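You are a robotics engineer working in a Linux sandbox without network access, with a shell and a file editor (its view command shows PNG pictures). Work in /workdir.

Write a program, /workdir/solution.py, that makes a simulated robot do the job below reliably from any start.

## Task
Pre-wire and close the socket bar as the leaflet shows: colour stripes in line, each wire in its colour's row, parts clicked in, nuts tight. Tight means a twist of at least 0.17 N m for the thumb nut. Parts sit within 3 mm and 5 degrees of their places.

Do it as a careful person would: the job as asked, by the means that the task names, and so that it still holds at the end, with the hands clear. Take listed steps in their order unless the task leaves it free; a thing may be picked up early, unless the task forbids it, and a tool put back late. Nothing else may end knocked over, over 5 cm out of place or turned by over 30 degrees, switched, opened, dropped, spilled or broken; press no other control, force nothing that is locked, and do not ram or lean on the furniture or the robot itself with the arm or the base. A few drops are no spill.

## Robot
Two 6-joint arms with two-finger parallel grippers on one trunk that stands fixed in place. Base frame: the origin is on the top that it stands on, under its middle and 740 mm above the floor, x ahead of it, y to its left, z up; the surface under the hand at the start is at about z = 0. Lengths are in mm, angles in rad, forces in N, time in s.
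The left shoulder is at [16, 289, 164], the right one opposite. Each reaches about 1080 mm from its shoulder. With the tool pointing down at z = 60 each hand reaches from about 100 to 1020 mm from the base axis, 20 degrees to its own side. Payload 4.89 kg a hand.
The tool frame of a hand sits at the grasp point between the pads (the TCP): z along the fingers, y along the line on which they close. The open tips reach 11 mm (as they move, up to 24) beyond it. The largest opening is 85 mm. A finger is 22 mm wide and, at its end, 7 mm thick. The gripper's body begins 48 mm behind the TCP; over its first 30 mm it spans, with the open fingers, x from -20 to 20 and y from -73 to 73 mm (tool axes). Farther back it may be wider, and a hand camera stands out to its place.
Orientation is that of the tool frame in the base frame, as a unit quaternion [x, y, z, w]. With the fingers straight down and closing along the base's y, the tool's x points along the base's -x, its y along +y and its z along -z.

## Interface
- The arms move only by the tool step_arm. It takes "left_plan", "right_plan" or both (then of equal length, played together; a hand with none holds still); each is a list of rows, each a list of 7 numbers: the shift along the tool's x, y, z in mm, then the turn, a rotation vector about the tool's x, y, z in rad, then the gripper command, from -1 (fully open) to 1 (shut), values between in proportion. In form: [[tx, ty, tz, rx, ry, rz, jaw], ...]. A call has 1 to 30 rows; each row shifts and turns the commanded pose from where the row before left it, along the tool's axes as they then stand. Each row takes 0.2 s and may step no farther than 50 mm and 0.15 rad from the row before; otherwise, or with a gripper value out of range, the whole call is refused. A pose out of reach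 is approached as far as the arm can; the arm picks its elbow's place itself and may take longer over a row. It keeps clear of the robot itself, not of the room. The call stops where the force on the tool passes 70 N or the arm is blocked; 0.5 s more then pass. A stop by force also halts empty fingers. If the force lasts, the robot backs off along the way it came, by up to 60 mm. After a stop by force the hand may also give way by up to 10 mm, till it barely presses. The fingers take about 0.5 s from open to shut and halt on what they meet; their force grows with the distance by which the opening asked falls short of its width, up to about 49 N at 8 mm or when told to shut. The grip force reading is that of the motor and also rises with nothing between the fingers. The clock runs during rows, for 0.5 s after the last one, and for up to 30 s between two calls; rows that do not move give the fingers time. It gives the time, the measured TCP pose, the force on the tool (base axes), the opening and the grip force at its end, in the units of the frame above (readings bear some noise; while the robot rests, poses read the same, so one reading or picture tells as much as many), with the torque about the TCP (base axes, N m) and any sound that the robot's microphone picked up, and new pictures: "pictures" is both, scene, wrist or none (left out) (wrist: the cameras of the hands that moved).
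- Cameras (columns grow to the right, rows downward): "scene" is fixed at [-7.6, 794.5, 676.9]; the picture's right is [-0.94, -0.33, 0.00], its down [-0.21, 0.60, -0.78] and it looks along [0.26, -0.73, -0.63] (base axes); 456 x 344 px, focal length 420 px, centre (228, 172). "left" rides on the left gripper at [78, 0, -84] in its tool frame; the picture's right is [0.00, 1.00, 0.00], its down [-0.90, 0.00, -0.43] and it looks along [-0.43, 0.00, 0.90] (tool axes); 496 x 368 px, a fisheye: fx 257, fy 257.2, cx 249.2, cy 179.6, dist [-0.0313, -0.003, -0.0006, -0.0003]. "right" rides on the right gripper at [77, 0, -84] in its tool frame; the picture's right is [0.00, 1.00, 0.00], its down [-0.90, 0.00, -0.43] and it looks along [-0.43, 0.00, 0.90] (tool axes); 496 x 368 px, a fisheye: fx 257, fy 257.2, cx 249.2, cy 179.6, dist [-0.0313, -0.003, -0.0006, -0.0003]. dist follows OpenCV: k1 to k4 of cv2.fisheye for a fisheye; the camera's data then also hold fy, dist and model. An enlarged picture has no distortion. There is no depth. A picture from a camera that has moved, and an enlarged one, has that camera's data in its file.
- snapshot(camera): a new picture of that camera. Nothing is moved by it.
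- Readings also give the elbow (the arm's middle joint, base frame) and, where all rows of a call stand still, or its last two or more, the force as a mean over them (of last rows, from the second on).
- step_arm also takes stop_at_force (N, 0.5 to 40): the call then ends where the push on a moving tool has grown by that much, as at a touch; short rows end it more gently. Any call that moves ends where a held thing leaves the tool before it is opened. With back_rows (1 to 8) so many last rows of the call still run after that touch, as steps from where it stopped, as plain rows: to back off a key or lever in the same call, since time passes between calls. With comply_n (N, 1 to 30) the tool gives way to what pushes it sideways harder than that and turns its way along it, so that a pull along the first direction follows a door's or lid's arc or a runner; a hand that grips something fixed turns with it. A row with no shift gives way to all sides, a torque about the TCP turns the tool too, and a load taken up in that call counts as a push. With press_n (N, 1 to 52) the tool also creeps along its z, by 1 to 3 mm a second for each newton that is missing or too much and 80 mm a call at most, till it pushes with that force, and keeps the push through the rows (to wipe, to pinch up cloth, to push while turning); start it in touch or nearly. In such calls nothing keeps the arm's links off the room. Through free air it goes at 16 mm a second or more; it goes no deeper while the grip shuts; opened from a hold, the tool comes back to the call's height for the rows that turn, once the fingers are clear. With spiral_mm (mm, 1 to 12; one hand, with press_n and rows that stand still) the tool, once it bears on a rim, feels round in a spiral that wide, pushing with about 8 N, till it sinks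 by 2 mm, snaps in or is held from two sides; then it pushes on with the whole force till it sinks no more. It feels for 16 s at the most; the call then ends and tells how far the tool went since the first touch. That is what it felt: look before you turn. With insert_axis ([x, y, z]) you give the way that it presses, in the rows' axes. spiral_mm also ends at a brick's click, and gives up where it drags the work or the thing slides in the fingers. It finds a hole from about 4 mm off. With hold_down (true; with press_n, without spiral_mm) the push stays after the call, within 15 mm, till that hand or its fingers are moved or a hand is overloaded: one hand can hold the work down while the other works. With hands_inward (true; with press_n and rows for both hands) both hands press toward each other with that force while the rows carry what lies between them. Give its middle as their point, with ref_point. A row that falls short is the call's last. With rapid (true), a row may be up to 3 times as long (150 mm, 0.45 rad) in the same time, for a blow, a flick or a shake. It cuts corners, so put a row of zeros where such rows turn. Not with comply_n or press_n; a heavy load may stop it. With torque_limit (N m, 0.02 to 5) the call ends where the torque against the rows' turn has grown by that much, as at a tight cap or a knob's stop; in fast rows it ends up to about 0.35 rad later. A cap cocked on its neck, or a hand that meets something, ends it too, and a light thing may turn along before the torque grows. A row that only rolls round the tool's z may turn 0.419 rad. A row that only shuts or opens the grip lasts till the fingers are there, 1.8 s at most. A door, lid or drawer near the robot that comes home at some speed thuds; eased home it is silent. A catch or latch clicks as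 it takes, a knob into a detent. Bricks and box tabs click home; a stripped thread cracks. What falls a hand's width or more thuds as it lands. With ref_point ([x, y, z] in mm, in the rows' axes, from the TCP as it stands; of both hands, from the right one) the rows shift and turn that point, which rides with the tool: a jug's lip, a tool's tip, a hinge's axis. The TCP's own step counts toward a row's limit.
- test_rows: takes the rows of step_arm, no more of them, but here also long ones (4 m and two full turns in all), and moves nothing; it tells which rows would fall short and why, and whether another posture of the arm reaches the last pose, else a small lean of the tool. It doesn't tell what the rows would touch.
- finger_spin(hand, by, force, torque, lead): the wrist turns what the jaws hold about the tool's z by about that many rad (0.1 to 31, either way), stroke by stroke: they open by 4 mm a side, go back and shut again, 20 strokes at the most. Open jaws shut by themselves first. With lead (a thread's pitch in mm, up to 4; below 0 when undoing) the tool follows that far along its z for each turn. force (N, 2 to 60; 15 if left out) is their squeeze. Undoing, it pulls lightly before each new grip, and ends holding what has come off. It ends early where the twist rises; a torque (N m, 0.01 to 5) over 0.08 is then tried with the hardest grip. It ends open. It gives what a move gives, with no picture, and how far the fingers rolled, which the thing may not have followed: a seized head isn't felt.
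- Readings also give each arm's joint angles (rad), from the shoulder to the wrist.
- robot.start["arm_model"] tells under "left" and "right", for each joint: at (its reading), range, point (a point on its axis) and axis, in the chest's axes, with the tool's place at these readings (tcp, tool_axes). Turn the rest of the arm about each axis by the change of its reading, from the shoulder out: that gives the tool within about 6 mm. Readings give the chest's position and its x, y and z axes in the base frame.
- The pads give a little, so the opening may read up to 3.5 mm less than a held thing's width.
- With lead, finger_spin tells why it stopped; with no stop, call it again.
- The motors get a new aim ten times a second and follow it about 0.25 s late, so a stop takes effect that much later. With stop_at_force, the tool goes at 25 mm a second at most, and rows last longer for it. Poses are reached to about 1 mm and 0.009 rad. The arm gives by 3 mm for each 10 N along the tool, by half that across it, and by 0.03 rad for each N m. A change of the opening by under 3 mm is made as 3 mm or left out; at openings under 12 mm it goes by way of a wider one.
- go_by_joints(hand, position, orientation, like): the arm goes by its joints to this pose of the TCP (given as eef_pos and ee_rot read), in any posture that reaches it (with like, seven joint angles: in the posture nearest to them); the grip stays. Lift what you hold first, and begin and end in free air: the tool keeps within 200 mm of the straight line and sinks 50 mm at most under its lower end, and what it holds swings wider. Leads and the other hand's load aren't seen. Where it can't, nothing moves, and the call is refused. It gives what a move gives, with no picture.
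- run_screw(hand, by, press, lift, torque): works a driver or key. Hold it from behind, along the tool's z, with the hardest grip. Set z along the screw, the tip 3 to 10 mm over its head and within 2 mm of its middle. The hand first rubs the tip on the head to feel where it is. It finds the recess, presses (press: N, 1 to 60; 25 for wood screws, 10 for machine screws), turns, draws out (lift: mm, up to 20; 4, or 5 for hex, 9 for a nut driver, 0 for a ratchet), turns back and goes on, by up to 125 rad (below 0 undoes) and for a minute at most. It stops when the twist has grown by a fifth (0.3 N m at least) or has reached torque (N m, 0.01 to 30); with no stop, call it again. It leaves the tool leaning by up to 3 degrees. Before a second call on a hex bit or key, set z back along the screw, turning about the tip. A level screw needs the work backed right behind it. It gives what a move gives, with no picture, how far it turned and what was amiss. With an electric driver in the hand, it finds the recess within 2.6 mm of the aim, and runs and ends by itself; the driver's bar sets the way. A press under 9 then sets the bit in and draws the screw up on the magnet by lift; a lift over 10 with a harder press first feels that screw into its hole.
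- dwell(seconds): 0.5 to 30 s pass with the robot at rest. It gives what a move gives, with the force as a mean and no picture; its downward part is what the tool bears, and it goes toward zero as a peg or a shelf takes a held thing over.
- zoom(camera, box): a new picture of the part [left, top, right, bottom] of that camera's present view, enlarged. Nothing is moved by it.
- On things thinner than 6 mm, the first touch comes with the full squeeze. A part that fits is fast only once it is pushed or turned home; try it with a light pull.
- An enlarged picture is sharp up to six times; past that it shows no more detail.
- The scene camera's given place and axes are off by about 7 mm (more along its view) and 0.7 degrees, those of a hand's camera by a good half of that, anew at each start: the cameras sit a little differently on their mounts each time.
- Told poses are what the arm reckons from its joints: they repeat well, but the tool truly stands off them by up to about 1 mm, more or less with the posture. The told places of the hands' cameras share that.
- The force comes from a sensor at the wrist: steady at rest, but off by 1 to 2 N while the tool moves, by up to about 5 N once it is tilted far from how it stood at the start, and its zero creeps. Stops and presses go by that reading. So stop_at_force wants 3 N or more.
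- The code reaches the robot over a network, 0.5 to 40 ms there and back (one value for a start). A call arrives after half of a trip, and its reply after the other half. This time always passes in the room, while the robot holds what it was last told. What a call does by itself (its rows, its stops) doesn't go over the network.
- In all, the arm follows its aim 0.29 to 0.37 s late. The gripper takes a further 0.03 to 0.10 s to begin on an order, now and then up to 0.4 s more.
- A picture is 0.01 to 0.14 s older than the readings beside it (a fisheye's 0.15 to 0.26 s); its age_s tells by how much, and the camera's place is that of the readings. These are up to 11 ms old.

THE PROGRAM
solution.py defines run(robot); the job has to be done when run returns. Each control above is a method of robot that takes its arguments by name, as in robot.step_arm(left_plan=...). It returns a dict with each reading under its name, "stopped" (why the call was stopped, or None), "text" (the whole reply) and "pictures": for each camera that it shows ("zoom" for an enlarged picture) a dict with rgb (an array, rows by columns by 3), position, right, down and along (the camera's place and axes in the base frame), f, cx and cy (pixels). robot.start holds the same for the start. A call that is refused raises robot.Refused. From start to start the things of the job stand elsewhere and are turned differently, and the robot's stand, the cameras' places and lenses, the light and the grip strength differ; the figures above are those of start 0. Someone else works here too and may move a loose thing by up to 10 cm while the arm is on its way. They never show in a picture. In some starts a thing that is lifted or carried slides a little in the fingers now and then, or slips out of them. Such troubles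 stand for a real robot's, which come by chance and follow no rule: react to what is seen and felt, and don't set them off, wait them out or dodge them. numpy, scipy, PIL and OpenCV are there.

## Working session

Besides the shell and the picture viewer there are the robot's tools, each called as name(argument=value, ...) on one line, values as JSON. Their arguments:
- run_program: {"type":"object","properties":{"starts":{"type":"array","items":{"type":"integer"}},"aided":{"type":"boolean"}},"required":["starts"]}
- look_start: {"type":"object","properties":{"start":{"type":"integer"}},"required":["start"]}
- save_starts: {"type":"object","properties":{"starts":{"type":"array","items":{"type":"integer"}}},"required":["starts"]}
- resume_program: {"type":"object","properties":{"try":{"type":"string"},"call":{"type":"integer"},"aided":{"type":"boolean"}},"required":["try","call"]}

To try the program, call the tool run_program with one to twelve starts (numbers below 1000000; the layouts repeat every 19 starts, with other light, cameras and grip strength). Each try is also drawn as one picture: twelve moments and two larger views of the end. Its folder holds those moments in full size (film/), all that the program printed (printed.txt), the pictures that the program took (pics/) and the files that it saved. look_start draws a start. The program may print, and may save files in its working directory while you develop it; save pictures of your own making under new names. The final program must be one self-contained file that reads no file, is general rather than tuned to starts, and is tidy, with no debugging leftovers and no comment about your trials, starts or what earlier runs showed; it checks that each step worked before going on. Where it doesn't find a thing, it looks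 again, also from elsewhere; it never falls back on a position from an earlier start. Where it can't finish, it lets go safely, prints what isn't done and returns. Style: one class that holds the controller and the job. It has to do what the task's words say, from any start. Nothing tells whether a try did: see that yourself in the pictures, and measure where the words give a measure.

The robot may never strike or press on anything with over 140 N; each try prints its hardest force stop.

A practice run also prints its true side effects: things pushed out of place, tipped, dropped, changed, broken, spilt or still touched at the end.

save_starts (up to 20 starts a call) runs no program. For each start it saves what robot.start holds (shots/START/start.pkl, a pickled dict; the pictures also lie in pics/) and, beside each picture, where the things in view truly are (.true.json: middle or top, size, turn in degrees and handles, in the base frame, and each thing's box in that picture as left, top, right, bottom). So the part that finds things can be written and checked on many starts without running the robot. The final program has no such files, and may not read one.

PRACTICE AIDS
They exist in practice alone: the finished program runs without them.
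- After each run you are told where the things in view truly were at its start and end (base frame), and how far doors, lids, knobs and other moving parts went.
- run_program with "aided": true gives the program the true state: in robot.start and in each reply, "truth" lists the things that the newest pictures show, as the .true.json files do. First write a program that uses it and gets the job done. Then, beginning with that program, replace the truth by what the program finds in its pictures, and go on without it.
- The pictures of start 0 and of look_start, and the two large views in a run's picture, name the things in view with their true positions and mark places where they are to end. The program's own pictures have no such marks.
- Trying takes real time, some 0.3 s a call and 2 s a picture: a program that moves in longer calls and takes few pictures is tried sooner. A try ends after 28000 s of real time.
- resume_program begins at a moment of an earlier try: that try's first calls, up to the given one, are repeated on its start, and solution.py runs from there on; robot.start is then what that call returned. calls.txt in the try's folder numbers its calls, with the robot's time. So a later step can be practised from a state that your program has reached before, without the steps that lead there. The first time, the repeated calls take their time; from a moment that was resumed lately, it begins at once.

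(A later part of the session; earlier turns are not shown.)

```bash
cd /workdir && wc -l src/*.py && cat src/d_look.py
```

```text
  404 src/a_geom.py
  517 src/b_parts.py
  255 src/c_ctrl.py
  258 src/d_look.py
   80 src/e_plan.py
  323 src/f_job.py
 1837 total

    # ------------------------------------------------------------ finding things

    def find_bar(self):
        for y in (100, -100, 300, -300):
            point = np.array([300, y, PLATE_TOP])
            self.face(point, 400)
            self.bar = find_plate(self.zoom(point, 220), point, 280)
            if self.bar is not None:
                return
        raise Failed("the frame was not found")

    def calibrate(self):
        """Finds the camera's true place on the hand, and the bar's, from views of the patches."""
        hand, sightings = self.hand, []
        middle = self.bar @ shift(PATCH_X)
        point, yaw = middle[:3, 3], yaw_of(middle)
        twist = self.bearing(hand, point) - yaw
        for turn, pitch, span, aside in sorted(CALIBRATION_VIEWS, key=lambda v: wrap(v[0] - twist)):
            target = transform(middle @ upright((0, 0, 0), turn), (0, aside, 0))
            self.face(target, span, yaw + turn, pitch, above=0)
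            view = self.zoom(point, 45)
            for guess in find_stripes(view, middle, 45, 0.5):
                plate, share = fit([view], PATCHES, guess @ shift(-PATCH_X), LEVEL)
                if share > 0.8:
                    sightings.append((view, find_edges(view, PATCHES.outline, plate, 0.5)))
        if len(sightings) < 5:
            raise Failed(f"the {hand} camera could not be calibrated")

        def unpack(values):
            return (self.told_mount[hand] @ pose(values[:3], values[3:6]),
                    middle @ upright(values[6:9], values[9]) @ shift(-PATCH_X))

        def misses(values):
            mount, bar = unpack(values)
            return np.concatenate([150 * values[3:6]] + [
                edges[2] * edge_errors({**view, "pose": view["tool"] @ mount}, PATCHES.outline, bar, edges)
                for view, edges in sightings])

        values = least_squares(misses, np.zeros(10), x_scale="jac").x
        result = least_squares(misses, values, loss="soft_l1", f_scale=0.5, x_scale="jac")
        self.mount[hand], self.bar = unpack(result.x)
        self.say('cal', hand, len(sightings), result.x[:6] * [1,1,1,57,57,57], np.std(result.fun), self.bar)

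    def on_bench(self, point):
        """Whether a point lies on the work board or near it, and not on the robot."""
        apart = min(norm(point[:2] - base) for base in (*self.base.values(), (0, 0)))
        return apart > 100 and least_gap(MAT[None], transform(inv(self.bar), [point])) < 210

    def note(self, sightings):
        """Adds what wide views, each with its aim and radius, show to the known loose parts."""
        for finder, (view, point, radius) in product((find_cover, find_modules, find_black_parts), sightings):
            for part in finder(view, shift(*point[:2], self.bar[2, 3] + MAT_TOP), 1.25 * radius):
                ray = part.pose[:3, 3] - view["pose"][:3, 3]
                drop = min(0, floor_at(self.bar, part.middle)[2] - self.bar[2, 3] - MAT_TOP)
                part.pose = shift(*(ray * drop / ray[2])) @ part.pose
                known = [(frame, each[None]) for frame, each in self.solids()[4:]]
                room = min(least_gap(each, transform(inv(frame), [part.middle])) for frame, each in known)
                if room > 8 and self.on_bench(part.middle) and in_sight(view, part.middle[None], known).all():
                    self.loose.append(part)
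                    self.say('noted', part.kind.name, part.pose)

    def survey_rack(self):
        """Finds the wires in the rack anew."""
        point, views = transform(self.bar, (*RACK.mean(0)[:2], 15)), []
        for turn in (-2.4, 2.4):
            self.face(point, 300, yaw_of(self.bar) + turn, pitch=-0.35, above=0.1)
            views.append(self.zoom(point, 115))
        wires = sorted(find_standing_wires(views, self.bar), key=lambda part: distance(part.pose, self.bar))
        self.loose = wires + [part for part in self.loose if not part.racked]
        for part in wires: self.say('wire', part.kind.name, inv(self.bar) @ part.pose)

    def survey(self):
        """Finds all loose parts anew that stand upright."""
        sightings, self.loose = [], []
        self.take_over("right")
        for x in SURVEY_X:
            point = transform(self.bar, (x, -45, 0))
            self.face(point, 410, pitch=0.2)
            sightings.append((self.zoom(point, 200), point, 200))
        if not any(part.kind is TAILS["blue"] for part in self.fitted):
            self.survey_rack()
        self.note(sightings)
        self.loose.sort(key=lambda part: distance(part.pose, self.bar))

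    def striped(self):
        """The poses of the known faces that bear stripes or patches."""
        return ([self.bar @ shift(PATCH_X)] + [part.pose for part in self.loose if part.kind in MODULES] +
                [self.bar @ part.pose for part in self.fitted if part.kind in MODULES])

    def is_new(self, top):
        return all(distance(top, known) > 22 for known in self.striped())

    def known_solids(self, kind):
        """The known solids, a little enlarged, that have a kind's shade on them, and the others."""
        parts = self.loose + [Part(part.kind, self.bar @ part.pose) for part in self.fitted]
        alike = [(self.bar @ LEAFLET[0], LEAFLET[1])]
        alike += [(part.pose, part.kind.extent) for part in parts if part.kind.shade == kind.shade]
        if kind.is_wire:
            alike += [(frame @ shift(y=ROWS[kind.shade]), box(7, 3.5, 0)) for frame in self.striped()]
        elif kind.shade == "black" and not self.lids():
            alike.append((self.bar, FRAME))
        others = [] if kind.is_wire else self.solids()[2:]
        return [[(frame, each + box(2.5, 2.5, 2.5)) for frame, each in solids] for solids in (alike, others)]

    def views_around(self, point, radius):
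        for turn in (-2.1, 0, 2.1):
            self.face(point, 175 + radius, self.bearing(self.hand, point) + turn, pitch=-0.25, above=0.1)
            yield self.zoom(point, radius)

    def examine(self, kind, point):
        """Measures a part that may lie in any way near a point, from three sides; None if there is none."""
        views = list(self.views_around(point, norm(np.ptp(kind.extent, axis=0)) / 2 + 25))
        tops = list(filter(self.is_new, find_module_tops(views, kind, point))) if kind in MODULES else []
        if kind is COVER:
            tops = [part.pose for view in views for part in find_cover(view, shift(*floor_at(self.bar, point)), 250)]
        for top in tops[:3]:
            found, share = refine(views, kind, top, 5.0)
            if share > 0.8:
                self.say('examine', kind.name, found, 'misfit', -1, 'share', share, 'from', point)
                return Part(kind, found, views)
        rough, misfit = search_pose(misfit_of(views, kind, *self.known_solids(kind)), kind, point)
        found, share = settle_pose(views, kind, rough)
        self.say('examine', kind.name, found, 'misfit', misfit, 'share', share, 'from', point)
        return Part(kind, found, views) if misfit < 0.55 and (share > 0.5 or kind in MODULES) else None

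    def look_around(self, kind, point, turn):
        """Adds a part of a kind to the loose ones if a wide view around a point leads to one."""
        self.take_over(self.hand_for(point))
        self.face(point, 340, self.bearing(self.hand, point) + turn, pitch=0.3, above=0.15)
        view, height = self.zoom(point, 150), point[2] + np.ptp(kind.extent, axis=0).min() / 2
        places = [part.middle for part in find_modules(view, shift(*point), 180)
                  if part.kind is kind and self.is_new(part.pose)]
        places += [point_at(view, patch.mean(0), height) for patch in find_strays(view, kind, *self.known_solids(kind))]
        places = [place for i, place in enumerate(places)
                  if self.on_bench(place) and all(norm(place - other) > 25 for other in places[:i])]
        self.say('strays', *places)
        for place in places[:3]:
            part = self.examine(kind, place)
            if part:
                self.loose.append(part)
                return True
        return False

    def choose(self, kind):
        """The loose part of a kind that was met last. Looks for one that is lost, and all over the
        board if none is known."""
        def known():
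            return [part for part in self.loose if part.kind is kind]

        lost, self.lost = self.lost, None
        if lost is not None:
            any(self.look_around(kind, floor_at(self.bar, lost), turn) for turn in (0, 2, -2))
        if not known():
            self.survey()
        for turn, y, x in product((0, 2), (-45, 120), SURVEY_X):
            if known():
                return known()[-1]
            self.look_around(kind, transform(self.bar, (x, y, MAT_TOP)), turn)
        raise Failed(f"no {kind.name} is in sight")

    def close_up(self, kind, frame, spare=0.0):
        centre, radius = kind.focus
        return self.zoom(transform(frame, centre), radius + spare)

    def miss(self, part):
        """Gives up a part's place, so that it is looked for afresh."""
        if part.racked:
            self.survey_rack()
        self.loose = [each for each in self.loose if each.kind is not part.kind or distance(each.pose, part.pose) > 20]
        self.lost = part.middle
        raise Retry(f"the {part.kind.name} is not where it was")

    def inspect(self, part, heading):
        """Measures a loose part: if it stands upright, from beside the heading of its grip."""
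        kind, point = part.kind, transform(part.pose, part.kind.focus[0])
        if heading is None:
            self.take_over(self.hand_for(point))
        likely = None
        if tilt_of(part.pose) < 0.2:
            yaw = self.bearing(self.hand, point)
            if heading is not None:
                yaw = heading - 1.3 * np.sign(wrap(heading - yaw))
            self.face(point, 215, yaw, pitch=0.0, above=0.1)
            views = [self.close_up(kind, part.pose, 5)]
            found, share = best_fit(lambda guess: refine(views, kind, guess, level=True), beside(part.pose, 4))
            self.say('inspect', kind.name, found, share, 'd', distance(found, part.pose))
            if share > (0.65 if part.racked else 0.8):
                part.pose, part.views = found, views
                return
            likely = Part(kind, found, views) if share > 0.65 else None
        self.loose.remove(part)
        examined = None if part.racked else self.examine(kind, part.middle) or likely
        self.loose.append(part)
        if examined is None:
            self.miss(part)
        part.pose, part.views = examined.pose, examined.views

    def locate(self, part):
        """Makes sure from close above that a part is still there, and refines its pose."""
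        kind = part.kind
        view = self.close_up(kind, part.pose, 3)
        guesses = leaning(part.pose, 0.04) if part.racked else [part.pose]
        found = best_fit(lambda guess: refine([view, *part.views], kind, guess, 2.0), guesses)[0]
        share = fit([view], kind.shape, found, (0.3, 0.3, 0.3, 0, 0, 0), (0.6,))[1]
        hull = transform(part.pose, kind.hull)
        misfit = misfit_of([view], kind)(hull[None, in_sight(view, hull)])[0, 0] if in_sight(view, hull).any() else 0
        self.say('locate', kind.name, found, share, 'd', distance(found, part.pose), 'misfit', misfit)
        if share > 0.5:
            part.pose = found
        elif misfit > 0.5 or share < 0.15 and tilt_of(part.pose) < 0.2:
            self.miss(part)

    def seat_view(self, kind, seat):
        """A view of what lies around a part's seat, past the held part."""
        view = self.zoom(transform(self.bar, (*seat[:2, 3], 50 if kind in (BUSH, NUT) else 10)), kind.surround)
        view["solids"].append((view["tool"] @ self.held.pose, self.held.kind.extent[None] + box(1, 1, 1)))
        return view

    def sight_bar(self, kind, seat, views):
        """Measures the bar anew around a part's seat. A nut has to meet its stud, the bush the tails."""
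        shown = [part for part in self.fitted if part.kind is COVER]
        outlines = [] if shown else [STUDS.outline, PATCHES.outline]
        shown = shown or [part for part in self.fitted if part.kind in MODULES]
        outline = np.vstack(outlines + [moved(part.kind.shape.outline, part.pose) for part in shown])
        spot = shift(*seat[:2, 3], shown[0].pose[2, 3] if shown else 0)
        body = np.array([part.kind.extent + part.pose[:3, 3] - (0, 0, 1.5 * (part in shown))
                         for part in self.fitted] + [FRAME - (0, 0, 1)])
        shape = Shape(outline[norm(outline[:, :2] - spot[:2, 3], axis=1) < kind.surround], body)
        slack = (3, 3, 0.1 + 0.7 * (len(views) > 1), 0, 0, 0.003)
        bar, share = best_fit(lambda guess: fit(views, shape, guess, slack, (2.5, 1.2, 0.6), spot),
                              beside(self.bar, 3.5))
        self.say('bar', inv(self.bar @ spot) @ bar @ spot, share)
        if share > 0.5:
            self.bar = bar
        if kind in (NUT, BUSH):
            guide = STUDS if kind is NUT else TAIL_ENDS
            bar, share = fit(views, guide, self.bar, (1, 1, 0, 0, 0, 0), (1.5, 1.0, 0.5))
            self.say('guide', inv(self.bar @ spot) @ bar @ spot, share)
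            self.bar = bar

    def sight_held(self):
        """Measures how the held part sits between the fingers. It may have slid, which a plain tail doesn't
        show, and a link that is held by its two legs may have twisted."""
        kind, guess = self.held.kind, self.tool() @ self.held.pose
        view = self.close_up(kind, guess, 4)
        pads = pointing_down(transform(view["tool"], (0, 0, 18)), heading_of(view["tool"]))
        twists = (0.15, -0.15, 0.3, -0.3, 0.45, -0.45) if kind.is_wire and self.width() > 2 * HOLE_X else ()
        slides = () if kind in TAILS.values() else (3, 6, 9, 12, -3, -6)
        guesses = [guess @ upright((0, 0, 0), twist) for twist in (0, *twists)]
        guesses += [shift(z=-slide) @ guess for slide in slides]
        slack = (0.4 if kind.is_wire else 1.0, 0.5, 2.5 if slides else 0.3, 0.005,
                 0.15 if self.grip.shallow else 0.01 if slides else 0.015, 0.03 if twists else 0.01)
        found, share = best_fit(lambda each: fit([view], kind.shape, each, slack, (1.8, 1.0, 0.6), inv(each) @ pads),
                                guesses, 0.9 if twists else 0.82)
        self.say('held', inv(pads) @ found @ inv(guess) @ pads, share)
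        if share > 0.55:
            self.held.pose = inv(view["tool"]) @ found
```

```bash
cd /workdir && cat src/a_geom.py
```

```text
"""Assembles the socket bar: modules, link wires, tail wires, back cover, cable bush, thumb nuts.

Lengths are in mm and poses are 4x4 matrices. Every part has its x axis along the bar, toward the
end with the colour patches, and its z axis up; the red row then lies at +y. The origin of a wire
is at its lower tips, that of any other part in the middle of its top face.
"""
from contextlib import suppress
from dataclasses import dataclass, replace
from itertools import combinations, product

import cv2
import numpy as np
from numpy.linalg import inv, norm
from scipy.ndimage import binary_fill_holes
from scipy.optimize import least_squares
from scipy.spatial.transform import Rotation

HANDS = ("left", "right")
OTHER = {"left": "right", "right": "left"}
SIDE = {"left": -1, "right": 1}
WRIST_OFFSET = 134.0
CARRY_HEIGHT = 60.0
STIFFNESS = 3.0
OUTWARD_GIVE = 0.045
TURN_GIVE = 0.03
FINGER_ROOM = 11.0
PICK_HOVER = 55.0
NUT_TORQUE = 0.25
ROWS = {"green": 0.0, "red": 15.0, "blue": -15.0}
PLATE_TOP = 20.5
MAT_TOP = -12.5
RACK_TOP = -2.5
LEAFLET_Y = -215.0
PATCH_X = 105.5
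WINDOWS_X = (72.0, 24.0, -24.0, -72.0)
LINKS_X = (48.0, 0.0, -48.0)
TAILS_X = 84.0
LABEL_X = -20.0
STUDS_X = (-122.0, 122.0)
SURVEY_X = (400, 250, 80, -90, -260)
STUD_HEIGHT = 53.2
MODULE_TOP = 14.4
COVER_TOP = 41.0
BUSH_TOP = 51.6
NUT_TOP = 56.0
HOLE_X = 12.0
HOLE_DEPTH = 9.5
WIRE_RADIUS = 1.65
CORE_RADIUS = 0.87
CORE_LENGTH = 10.0
LINK_HEIGHT = 28.7
BEND_RADIUS = 5.0
# Turn against the bar, pitch, distance and sideways offset of the views that calibrate a camera.
CALIBRATION_VIEWS = ((-1.6, 0.0, 280, 0), (-1.3, 0.5, 215, -70), (-0.6, -0.15, 215, 0),
                     (0.0, 0.45, 300, -90), (0.6, -0.15, 215, 0), (1.3, 0.5, 215, 70),
                     (1.8, 0.1, 230, 70))


# ---------------------------------------------------------------- geometry

def pose(position=(0, 0, 0), rotvec=(0, 0, 0)):
    result = np.eye(4)
    result[:3, :3] = cv2.Rodrigues(np.array(rotvec, float))[0]
    result[:3, 3] = position
    return result


def shift(x=0.0, y=0.0, z=0.0):
    return pose((x, y, z))


def upright(position, yaw):
    return pose(position, (0, 0, yaw))


def pointing_down(position, yaw=0.0, pitch=0.0):
    """Tool pose with the fingers down; its camera stands behind it, as seen along yaw."""
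    return upright(position, yaw) @ pose(rotvec=(0, np.pi + pitch, 0))


def transform(frame, points):
    return np.asarray(points, float) @ frame[:3, :3].T + frame[:3, 3]


def rotvec_of(frame):
    return Rotation.from_matrix(frame[:3, :3]).as_rotvec()


def yaw_of(frame):
    return np.arctan2(frame[1, 0], frame[0, 0])


def heading_of(tool):
    """The yaw of pointing_down that leads to a tool pose."""
    return np.arctan2(-tool[0, 1], tool[1, 1])


def tilt_of(frame):
    return np.arccos(np.clip(frame[2, 2], -1, 1))


def distance(first, second):
    return norm(first[:3, 3] - second[:3, 3])


def angle_between(first, second):
    return norm(rotvec_of(inv(first) @ second))


def interpolate(start, path, step, turn):
    """Poses from start straight through those of path, no farther apart than a step and a turn."""
    poses = [start]
    for goal in path:
        here = poses[-1]
        way, spin = goal[:3, 3] - here[:3, 3], rotvec_of(inv(here) @ goal)
        count = int(max(norm(way) / step, norm(spin) / turn)) + 1
        poses += [shift(*(part * way)) @ here @ pose(rotvec=part * spin) for part in np.linspace(0, 1, count + 1)[1:]]
    return poses


def wrap(angle):
    return (angle + np.pi) % (2 * np.pi) - np.pi


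def unit(vectors):
    return vectors / norm(vectors, axis=-1, keepdims=True)


# ---------------------------------------------------------------- boxes
# A box is its lowest and its highest corner; a solid is a pose with a stack of boxes in it.

def box(x, y, z):
    """Each axis is given as a range or as a half width."""
    return np.array([(-span, span) if np.isscalar(span) else span for span in (x, y, z)], float).T


def corners(boxes):
    return np.array([corner for each in boxes for corner in product(*each.T)])


def edge_points(each):
    """Points along the edges of a box."""
    return np.vstack([np.linspace(a, b, int(norm(b - a) / 3) + 2)
                      for a, b in combinations(corners([each]), 2) if np.sum(a != b) == 1])


def least_gap(boxes, points):
    """The least distance from boxes to points in their frame; below zero where one is inside."""
    beyond = np.maximum(boxes[:, None, 0] - points, points - boxes[:, None, 1])
    gaps = norm(np.maximum(beyond, 0), axis=2) + np.minimum(beyond.max(2), 0)
    return gaps.min(initial=100.0)


def hidden_by(frame, boxes, eye, points):
    eye, points = transform(inv(frame), eye), transform(inv(frame), points)
    crossings = (boxes[:, :, None] - eye) / (points - eye + 1e-9)
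    enter, leave = crossings.min(1).max(2), crossings.max(1).min(2)
    return np.any((enter < leave) & (enter < 1) & (enter > 0), 0)


def arm_length(height):
    """How far from its base an arm can hold its wrist at a height."""
    return 925 - (height - 250) ** 2 / 950


def tip_reach(opening):
    """How far the finger tips stand beyond the TCP."""
    return np.sqrt(57.0 ** 2 - (opening / 2 - 6.2) ** 2) - 33.0


def gripper_boxes(opening, closing_to=85.0):
    """Fingers with the room that they sweep, linkage, body, camera and wrist in the tool frame."""
    shut, inner = min(opening, closing_to) / 2, opening / 2
    tip = tip_reach(2 * shut)
    finger = [(11, 6.5, (tip - 38, tip)), (8, 13.5, (tip - 44, tip - 6.5)),
              (14, 20, (tip - 44, tip - 39))]
    boxes = [box(x, sorted((s * shut, s * (inner + y))), z) for x, y, z in finger for s in (1, -1)]
    return np.array(boxes + [box(14, inner + 32, (-48, tip - 44)),
                             box(19, min(73, inner + 42), (-60, tip - 55)),
                             box(20, 73, (-100, -48)), box((-56, 100), 20, (-123, -80)),
                             box(45, 45, (-310, -95))])


# ---------------------------------------------------------------- cameras
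# A view is a picture with its camera's true pose and the solids that may hide things in it.

def camera_pose(picture):
    result = shift(*picture["position"])
    axes = np.column_stack([picture["right"], picture["down"], picture["along"]])
    result[:3, :3] = Rotation.from_matrix(axes).as_matrix()
    return result


def project(view, points):
    x, y, z = np.moveaxis((points - view["pose"][:3, 3]) @ view["pose"][:3, :3], -1, 0)
    if view.get("model") == "fisheye":
        radius = np.hypot(x, y) + 1e-9
        angle = np.arctan2(radius, z)
        bent = angle * (1 + sum(k * angle ** (2 * i + 2) for i, k in enumerate(view["dist"])))
        x, y = x * bent / radius, y * bent / radius
    else:
        x, y = x / np.maximum(z, 1), y / np.maximum(z, 1)
    return np.stack([view["cx"] - 0.5 + view["f"] * x,
                     view["cy"] - 0.5 + view.get("fy", view["f"]) * y], -1)


def point_at(view, pixel, height):
    """The point at a height that a pixel of an enlarged picture shows."""
    eye = view["pose"][:3, 3]
    ray = view["pose"][:3, :3] @ (*(pixel - (view["cx"], view["cy"])), view["f"])
    return eye + ray * (height - eye[2]) / ray[2]


def sample(image, pixels):
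    pixels = pixels.astype(np.float32)
    return cv2.remap(image, pixels[..., 0], pixels[..., 1], cv2.INTER_LINEAR)


def in_sight(view, points, solids=(), margin=2):
    pixels, size = project(view, points), np.array(view["rgb"].shape[1::-1])
    seen = np.all((pixels > margin) & (pixels < size - 1 - margin), -1)
    for frame, boxes in [*view["solids"], *solids]:
        seen &= ~hidden_by(frame, boxes, view["pose"][:3, 3], points)
    return seen


def pixel_size(view, point):
    return norm(point - view["pose"][:3, 3]) / view["f"]


def rectify(view, plane, half_size, cell):
    """The view laid flat on a plane's xy, black where it shows nothing, and each cell's place."""
    xs, ys = (np.arange(-half, half + cell / 2, cell) for half in half_size)
    grid = np.stack(np.meshgrid(xs, ys, [0.0]), -1)[:, :, 0]
    points = transform(plane, grid)
    seen = in_sight(view, points.reshape(-1, 3)).reshape(*grid.shape[:2], 1)
    return (sample(view["rgb"], project(view, points)) + np.float32(0.1)) * seen, grid


def covered_by(view, solids):
    """The pixels of a view that lie within the outlines of solids."""
    covered = np.zeros(view["rgb"].shape[:2], np.uint8)
    for frame, each in solids:
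        points = transform(frame, edge_points(each))
        points = points[transform(inv(view["pose"]), points)[:, 2] > 20]
        if len(points):
            cv2.fillConvexPoly(covered, cv2.convexHull(project(view, points).astype(np.int32)), 1)
    return covered > 0


def colour_strength(image, colour):
    red, green, blue = np.moveaxis(np.log(image.astype(np.float32) + 12), -1, 0)
    if colour == "red":
        return np.minimum((red - np.maximum(green, blue)) / 0.38, (red + blue - 2 * green) / 0.5)
    if colour == "blue":
        return np.minimum((blue - red) / 0.62, (blue - green) / 0.18)
    return np.minimum((green - red) / 0.55, (green - blue) / 0.12)


def blobs(mask, grid, smallest, largest):
    """The cells, in plane coordinates, of every patch of the mask whose area is within limits."""
    count, labels, stats, _ = cv2.connectedComponentsWithStats(mask.astype(np.uint8))
    area = stats[:, cv2.CC_STAT_AREA] * (grid[0, 1, 0] - grid[0, 0, 0]) ** 2
    return [grid[labels == i] for i in range(1, count) if smallest <= area[i] <= largest]


# ---------------------------------------------------------------- outlines and their fit
# An outline is an array of rows: a point, the edge's direction there, and a signed radius that is
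# zero for a sharp edge and otherwise stands for one flank of a round rod.

def line(start, end, radius=0.0, gap=1.0):
    start, end = np.array(start, float), np.array(end, float)
    count = max(2, int(norm(end - start) / gap))
    points = np.linspace(start, end, count)
    flanks = (radius, -radius) if radius else (0.0,)
    return np.vstack([np.c_[points, np.tile([*unit(end - start), r], (count, 1))] for r in flanks])


def circle(x, y, z, radius, count=16, start=0.0, end=2 * np.pi):
    angle = start + (np.arange(count) + 0.5) * (end - start) / count
    cos, sin, zero = np.cos(angle), np.sin(angle), np.zeros(count)
    return np.c_[x + radius * cos, y + radius * sin, zero + z, -sin, cos, zero, zero]


def rectangle(x, y, z, length, width, corner=1.5, gap=1.0):
    a, b = length / 2, width / 2
    return np.vstack([line((x - a + corner, y + s * b, z), (x + a - corner, y + s * b, z), gap=gap)
                      for s in (1, -1)] +
                     [line((x + s * a, y - b + corner, z), (x + s * a, y + b - corner, z), gap=gap)
                      for s in (1, -1)])


def rounded(z, length, width, radius):
    """A rectangle round the z axis whose corners are arcs."""
    arcs = [circle(x * (length / 2 - radius), y * (width / 2 - radius), z, radius, 6,
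                   i * np.pi / 2, (i + 1) * np.pi / 2)
            for i, (x, y) in enumerate(((1, 1), (-1, 1), (-1, -1), (1, -1)))]
    return np.vstack([rectangle(0, 0, z, length, width, radius - 0.1), *arcs])


def moved(outline, frame):
    return np.c_[transform(frame, outline[:, :3]), outline[:, 3:6] @ frame[:3, :3].T, outline[:, 6]]


def outline_points(view, outline, frame):
    points = transform(frame, outline[:, :3])
    along = outline[:, 3:6] @ frame[:3, :3].T
    across = unit(np.cross(along, points - view["pose"][:3, 3]))
    return points + across * outline[:, 6:], along, across


def edge_image(view, colour):
    """The smoothed picture, with a further channel that brings out a wire's colour, and its grain."""
    if ("edges", colour) not in view:
        image = np.sqrt(view["rgb"].astype(np.float32) + 8)
        if colour:
            image = np.dstack([0.6 * image, 5 * np.clip(colour_strength(view["rgb"], colour), 0.3, 1.3)])
        image = cv2.GaussianBlur(image, (0, 0), 1.0)
        view["edges", colour] = image, np.median(norm(image[:, 2:] - image[:, :-2], axis=2))
    return view["edges", colour]


def find_edges(view, outline, frame, reach, colour=None):
    """For each outline point: the nearby edge's pixel, its normal in pixels a mm, and its worth."""
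    points, along, across = outline_points(view, outline, frame)
    pixels = project(view, points)
    tangent = unit(project(view, points + 0.1 * along) - pixels)
    normal = tangent[:, ::-1] * (1, -1)
    normal *= np.sum((project(view, points + across) - pixels) * normal, 1, keepdims=True)
    step = 0.7 / np.median(norm(normal, axis=1))
    offsets = np.arange(-int(reach / step) - 3, int(reach / step) + 4) * step
    image, grain = edge_image(view, colour)
    profile = sample(image, pixels[:, None] + offsets[:, None] * normal[:, None])
    rise = profile[:, 2:] - profile[:, :-2]
    slope = norm(rise, axis=2)
    if colour:
        slope *= rise[..., 3] * np.sign(outline[:, 6:]) < 0.05
    offsets = offsets[1:-1]
    peaks = (slope[:, 1:-1] >= slope[:, :-2]) & (slope[:, 1:-1] > slope[:, 2:])
    merit = np.sqrt(slope[:, 1:-1]) * peaks * np.exp(-0.7 * (offsets[1:-1] / reach) ** 2)
    best, index = merit.argmax(1) + 1, np.arange(len(points))
    before, peak, after = slope[index, best - 1], slope[index, best], slope[index, best + 1]
    found = offsets[best] + step * 0.5 * (after - before) / (2 * peak - before - after + 1e-6)
    worth = np.clip(peak / 0.5, 0, 1) * (peak > max(0.1, 2.1 * grain)) * (merit.max(1) > 0)
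    return pixels + np.clip(found, -2 * reach, 2 * reach)[:, None] * normal, normal, worth


def edge_errors(view, outline, frame, edges):
    pixels, normal, _ = edges
    miss = project(view, outline_points(view, outline, frame)[0]) - pixels
    return np.sum(miss * normal, 1) / np.sum(normal ** 2, 1)


@dataclass
class Shape:
    """An outline, the boxes with which the thing hides parts of it, and a wire's colour."""
    outline: np.ndarray
    body: np.ndarray = None
    colour: str = None

    def visible(self, view, frame):
        solids = [] if self.body is None else [(frame, self.body)]
        return self.outline[in_sight(view, outline_points(view, self.outline, frame)[0], solids, 8)]


EVIDENCE = 600.0
FREE = (20, 20, 20, 0.5, 0.5, 0.5)
LEVEL = (20, 20, 20, 0, 0, 0.5)


def fit(views, shape, guess, slack=FREE, reaches=(2.0, 1.0, 0.5), pivot=np.eye(4)):
    """Pose near guess at which a shape lies on the views' edges, and the share of it that does.

    slack tells how far the pose may well differ from guess, along and about the axes of pivot, a
    frame within the shape.
    """
    slack, change = np.array(slack, float), np.zeros(6)
    before, after = guess @ pivot, inv(pivot)

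    def placed(values):
        return before @ pose(*(values * slack).reshape(2, 3)) @ after

    def misses(values):
        frame = placed(values)
        return np.concatenate([edge_errors(v, o, frame, e) for (v, o), e in zip(seen, edges)])

    for reach in reaches:
        seen = [(view, shape.visible(view, placed(change))) for view in views]
        seen = [(view, part) for view, part in seen if len(part) > 10]
        if not seen:
            return guess, 0.0
        edges = [find_edges(view, part, placed(change), reach, shape.colour) for view, part in seen]
        worth = np.concatenate([e[2] for e in edges])
        for widths in reach * np.geomspace(0.8, 0.25, 8).reshape(2, 4):
            errors, step = misses(change), np.zeros(6)
            slopes = np.column_stack([misses(change + nudge) - errors for nudge in 1e-3 * np.eye(6)]) * 1e3
            for width in widths:
                weights = EVIDENCE / len(worth) * worth / (1 + ((errors + slopes @ step) / width) ** 2) ** 2
                weighted = slopes.T * weights
                step = -np.linalg.solve(weighted @ slopes + np.eye(6), weighted @ errors + change)
            change = change + step
    close = max(0.42, pixel_size(views[0], before[:3, 3]))
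    matched = (np.abs(misses(change)) < close) & (worth > 0)
    return placed(change), matched.sum() / max(len(matched), 0.2 * len(shape.outline))
```

```bash
cd /workdir && cat dev/job.py; cat dev/dbg.py; ls runs/062_start287 | head -40; tail -30 runs/062_start287/log.txt | cut -c1-220
```

```text
"""offline access to the job class"""
import sys,glob; sys.path.insert(0,'dev')
from sv import *
exec(''.join(open(f).read() for f in sorted(glob.glob('src/[c-y]_*.py'))))
class Off(SocketBarJob):
    def __init__(s,bar,quiet=True):
        s.bar=bar; s.loose=[]; s.fitted=[]; s.held=None; s.hand='right'; s.quiet=quiet
        s.base={'left':np.array([60.,420]),'right':np.array([60.,-420])}
    def say(s,*a):
        if not s.quiet: print(*[desc(x) if isinstance(x,np.ndarray) and x.shape==(4,4) else x for x in a])
    def save(s): pass
def survey_views(r):
    """(wide views, rack views) of the first survey"""
    ns=nums(r); V=[L(r,n) for n in ns[15:24]]
    V=[v for v in V if v['hand']=='right']; out=[];rack=[]
    for v in V:
        p=transform(inv(v['bar']),v['point'])
        if abs(p[2]-15)<.5 and len(rack)<2: rack.append(v)
        elif abs(p[2])<.5 and abs(p[1])>5 and not rack: out.append(v)
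    return out,rack
import re
KIND={k.name:k for k,_ in STEPS}
def exams(r):
    """(kind, views' numbers, point, step) of each examine in a run"""
    out=[];ns=[];step=0
    for l in open(rd(r)+'/log.txt'):
        m=re.match(r'\s+view (\d+)',l)
        if m: ns.append(int(m[1]))
        if '=====' in l: step=int(l.split()[1])
        m=re.match(r'\s+examine (\w+ \w+) .*from \[(.*)\]',l)
        if m: out.append((KIND[m[1]],ns[-3:],np.array(m[2].split(),float),step))
    return out
def overlay(v,kind,T=None):
    im=v['rgb'][:,:,::-1].copy(); M=shade_masks(v,kind.shade)
    for m,c in zip(M[::-1],((0,200,255),(0,255,0))): im[cv2.morphologyEx(m.astype(np.uint8),cv2.MORPH_GRADIENT,np.ones((2,2),np.uint8))>0]=c
    if T is not None:
        for p in project(v,transform(T,kind.hull)): cv2.circle(im,tuple(int(x) for x in p),3,(255,0,255),-1)
    return im
def state(r,n=10**9):
    """offline job as saved last before call n"""
    f=open(rd(r)+'/states.pkl','rb'); j=Off(None)
    while True:
        try: m,d=pickle.load(f)
        except EOFError: break
        if m>n: break
        j.__dict__.update(d)
    j.loose=[Part(KIND[k],T) for k,T in j.loose]; j.fitted=[Part(KIND[k],T) for k,T in j.fitted]; j.slots=[Part(KIND[k],T) for k,T in j.__dict__.get('slots_',[])]; return j
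COL=[(0,170,0),(0,0,255),(255,0,0),(0,160,255),(200,0,200),(120,120,120),(0,0,0),(200,200,0)]
def scatter(x,y,c,title,S=430):
    im=np.full((S,S,3),255,np.uint8); x=np.array(x,float); y=np.array(y,float)
    f=lambda a,v:30+(S-40)*(v-a.min())/np.ptp(a)
    for v in np.arange(-1000,1000,50):
        if x.min()<v<x.max(): cv2.line(im,(int(f(x,v)),0),(int(f(x,v)),S),(230,230,230)); cv2.putText(im,str(v),(int(f(x,v))-10,S-4),0,.35,(0,0,0))
        if y.min()<v<y.max(): cv2.line(im,(0,S-int(f(y,v))),(S,S-int(f(y,v))),(230,230,230)); cv2.putText(im,str(v),(0,S-int(f(y,v))),0,.35,(0,0,0))
    for a,b,k in zip(x,y,c): cv2.circle(im,(int(f(x,a)),S-int(f(y,b))),2,COL[k],-1)
    cv2.putText(im,title,(35,14),0,.5,(0,0,0)); return im
def parse(l):
    m=re.search(r'\[([^\]]*?)\] r\[(.*?)\] yaw (\S+)',l)
    return upright(np.array(m[1].split(),float),np.radians(float(m[3])))@pose(rotvec=(*np.radians(np.array(m[2].split(),float)),0))
def events(r,*words):
    """(step, last view, word, line)"""
    n=step=0
    for l in open(rd(r)+'/log.txt'):
        m=re.match(r'\s+view (\d+)',l)
        if m: n=int(m[1])
        if '=====' in l: step=int(l.split()[1])
        w=l.split()[0] if l.strip() else ''
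        if w in words: yield step,n,w,l
def runs_of(*ns): return [f'{n}.{s}' for n in ns for s in sorted(int(f.split('start')[1]) for f in glob.glob(f'runs/{n:03d}_*'))]


import pickle, time, sys, traceback
np.set_printoptions(precision=2,suppress=True,linewidth=170)
def desc(T): return f"{T[:3,3]} r{np.degrees(rotvec_of(upright((0,0,0),-yaw_of(T))@T))[:2]} yaw {np.degrees(yaw_of(T)):.2f}"
class Spy:
    """logs every call to log.txt"""
    def __init__(s,robot):
        s._r=robot; s.start=robot.start; s.Refused=robot.Refused; s.n=0; s.log=open('log.txt','w',buffering=1)
    def __getattr__(s,name):
        f=getattr(s._r,name)
        def call(**k):
            r=f(**k); s.n+=1
            if 'truth' in r: s.truth=r['truth']
            if name in('zoom','test_rows') and 'heard' in r['text']: print('NOTE heard in',name,r['text'].partition('heard')[2][:40],file=s.log)
            if name=='test_rows':
                if 'fall short' in r['text']: print(f'#{s.n} test',r['text'][:200].replace('\n',' '),file=s.log)
                return r
            if name in('zoom','snapshot'):
                if 'truth' in r: s.truth=r['truth']
                return r
            hs=[h for h in HANDS if h+'_plan' in k or k.get('hand')==h] or HANDS
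            known=('time','chest','head','left_','right_','left joints','right joints','stopped','pictures')
            extra=[l for l in r['text'].split('\n') if not l.startswith(known)]
            opts={a:b for a,b in k.items() if not a.endswith('_plan') and a!='hand'}
            for h in hs:
                q=Rotation.from_quat(r[h+'_ee_rot']).as_matrix()
                print(f"#{s.n} {r['time']:.0f}s {name[:4]} {h[0]} {r[h+'_eef_pos']} y{np.degrees(np.arctan2(-q[0,1],q[1,1])):.1f} t{np.degrees(np.arccos(min(1,-q[2,2]))):.1f} F{r[h+'_ft_force']} o{r[h+'_opening']} g{r[h+'_grip_force']}",opts or '',r['stopped'] or '',*extra,file=s.log)
            return r
        return call
class Dbg(SocketBarJob):
    def say(s,*a): print('  ',*[desc(x) if isinstance(x,np.ndarray) and x.shape==(4,4) else round(float(x),2) if isinstance(x,float) else x for x in a],file=s.robot.log)
    def tell(s,*names):
        T=s.robot.__dict__.get('truth')
        if T:
            T=T['things'] if isinstance(T,dict) else T
            for t in T:
                if any(n in t['name'] for n in names): s.say('TRUE',t['name'],t['centre'],t['yaw'],t['tilt'])
            s.say('BELIEF bar',s.bar,*(['held',transform(s.tool()@s.held.pose,s.held.kind.extent.mean(0))] if s.held else []))
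    def zoom(s,*a,**k):
        v=super().zoom(*a,**k)
        d=dict(v); d['rgb']=cv2.imencode('.png',v['rgb'])[1]; d['hand']=s.hand; d['mount']=s.mount[s.hand]; d['bar']=s.bar; d['point']=a[0]; d['width']=s.width(); d['truth']=s.robot.__dict__.get('truth')
        pickle.dump(d,open(f'v{s.robot.n:04d}.pkl','wb')); s.say('view',s.robot.n); return v
    def save(s):
        d={k:v for k,v in s.__dict__.items() if k not in('robot','state','loose','fitted','held','grip','slots')}; d['slots_']=[(p.kind.name,p.pose) for p in s.slots]
        d['loose']=[(p.kind.name,p.pose) for p in s.loose]; d['fitted']=[(p.kind.name,p.pose) for p in s.fitted]
        with open('states.pkl','ab') as f: pickle.dump((s.robot.n,d),f)
        s.say('SAVED at call',s.robot.n)
    @classmethod
    def restore(cls,robot,run,n):
        import glob
        a=str(run).split('.')
        s=cls.__new__(cls); f=open(glob.glob(f'/workdir/runs/{int(a[0]):03d}_start'+(a[1] if len(a)>1 else '*')+'/states.pkl')[0],'rb')
        while True:
            try: m,d=pickle.load(f)
            except EOFError: break
            if m>n: break
            s.__dict__.update(d); at=m
        assert at==n,(at,n)
        K={k.name:k for k,_ in STEPS}
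        s.loose=[Part(K[k],T) for k,T in s.loose]; s.fitted=[Part(K[k],T) for k,T in s.fitted]; s.held=s.grip=s.lost=None; s.slots=[Part(K[k],T) for k,T in s.__dict__.pop('slots_',[])]; s.loose.sort(key=lambda p: distance(p.pose,s.bar)) if int(a[0])<39 else 0
        if 'latched' not in s.__dict__: s.latched=0; s.latched=s.unlatched()
        s.state=robot.start; s.robot=Spy(robot); s.robot.n=n; return s
import builtins
def print(*a,**k):
    if 'file' in k or not str(a[0]).startswith('Trying'): builtins.print(*[x[:160] if isinstance(x,str) and 'file' not in k and not x.startswith('Trace') and len(a)>1 else x for x in a],**k)
calls.txt
film
film.png
log.txt
pics
printed.txt
solution.py
v0006.pkl
v0009.pkl
v0012.pkl
v0015.pkl
v0018.pkl
v0021.pkl
v0024.pkl
v0027.pkl
v0033.pkl
v0036.pkl
v0039.pkl
v0042.pkl
v0045.pkl
v0048.pkl
v0051.pkl
   view 18
#20 40s step l [232.9, 103.9, 125.4] y55.1 t8.5 F[0.0, 0.0, 0.4] o85.3 g0.0  
   view 21
#23 44s step l [340.5, 164.2, 209.1] y89.3 t25.7 F[-0.1, 0.0, -0.2] o85.3 g0.0  
   view 24
#26 48s step l [267.6, 105.6, 124.9] y124.1 t8.5 F[0.0, 0.0, -0.2] o85.3 g0.0  
   view 27
   cal left 7 [-4.72  0.62  6.54 -0.01  0.27 -0.35] 0.12 [250.07  19.34  21.23] r[0. 0.] yaw 89.97
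#28 55s step l [95.4, 166.5, 350.5] y-50.8 t0.2 F[0.3, 0.3, -0.1] o85.3 g0.1  
#29 57s step l [-57.7, 191.2, 350.2] y-85.8 t0.3 F[0.3, 0.2, -0.1] o85.3 g0.1  
#30 63s step r [292.4, -309.0, 349.8] y-5.8 t0.3 F[-0.1, -0.3, 0.4] o85.3 g0.1  
#32 67s step r [205.8, 126.7, 189.1] y-1.6 t0.1 F[0.4, -0.7, 0.6] o85.3 g0.0  
   view 33
#35 70s step r [305.7, 68.0, 125.5] y15.6 t28.6 F[0.8, 0.0, 0.3] o85.3 g0.1  
   view 36
#38 74s step r [232.2, 97.6, 128.0] y55.4 t8.6 F[-0.3, -0.6, 0.0] o85.3 g0.0  
   view 39
#41 78s step r [339.5, 158.7, 212.8] y90.0 t25.7 F[0.0, 0.2, 1.6] o85.3 g0.2  
   view 42
#44 82s step r [268.6, 98.7, 127.4] y124.3 t8.9 F[0.1, -0.4, -0.6] o85.3 g0.1  
   view 45
#47 87s step r [194.1, 67.3, 125.2] y164.6 t28.7 F[0.0, -0.1, 1.0] o85.3 g0.0  
   view 48
#50 90s step r [276.5, 58.8, 146.7] y-167.0 t5.9 F[-0.1, -0.5, 0.2] o85.3 g0.2  
   view 51
   STOPPED the right camera could not be calibrated
#52 91s step r [276.5, 58.8, 146.7] y-167.0 t5.9 F[-0.3, -0.3, 0.3] o85.3 g0.0  
#53 91s step r [276.5, 58.8, 146.7] y-167.0 t5.9 F[-0.2, -0.5, 0.2] o85.3 g0.1  
#54 98s step r [279.8, -286.9, 350.6] y-0.1 t0.3 F[0.3, 0.4, 0.1] o85.3 g0.0  
#55 99s step r [292.5, -308.1, 350.6] y-5.4 t0.1 F[0.2, 0.0, -0.3] o85.3 g0.0  
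```

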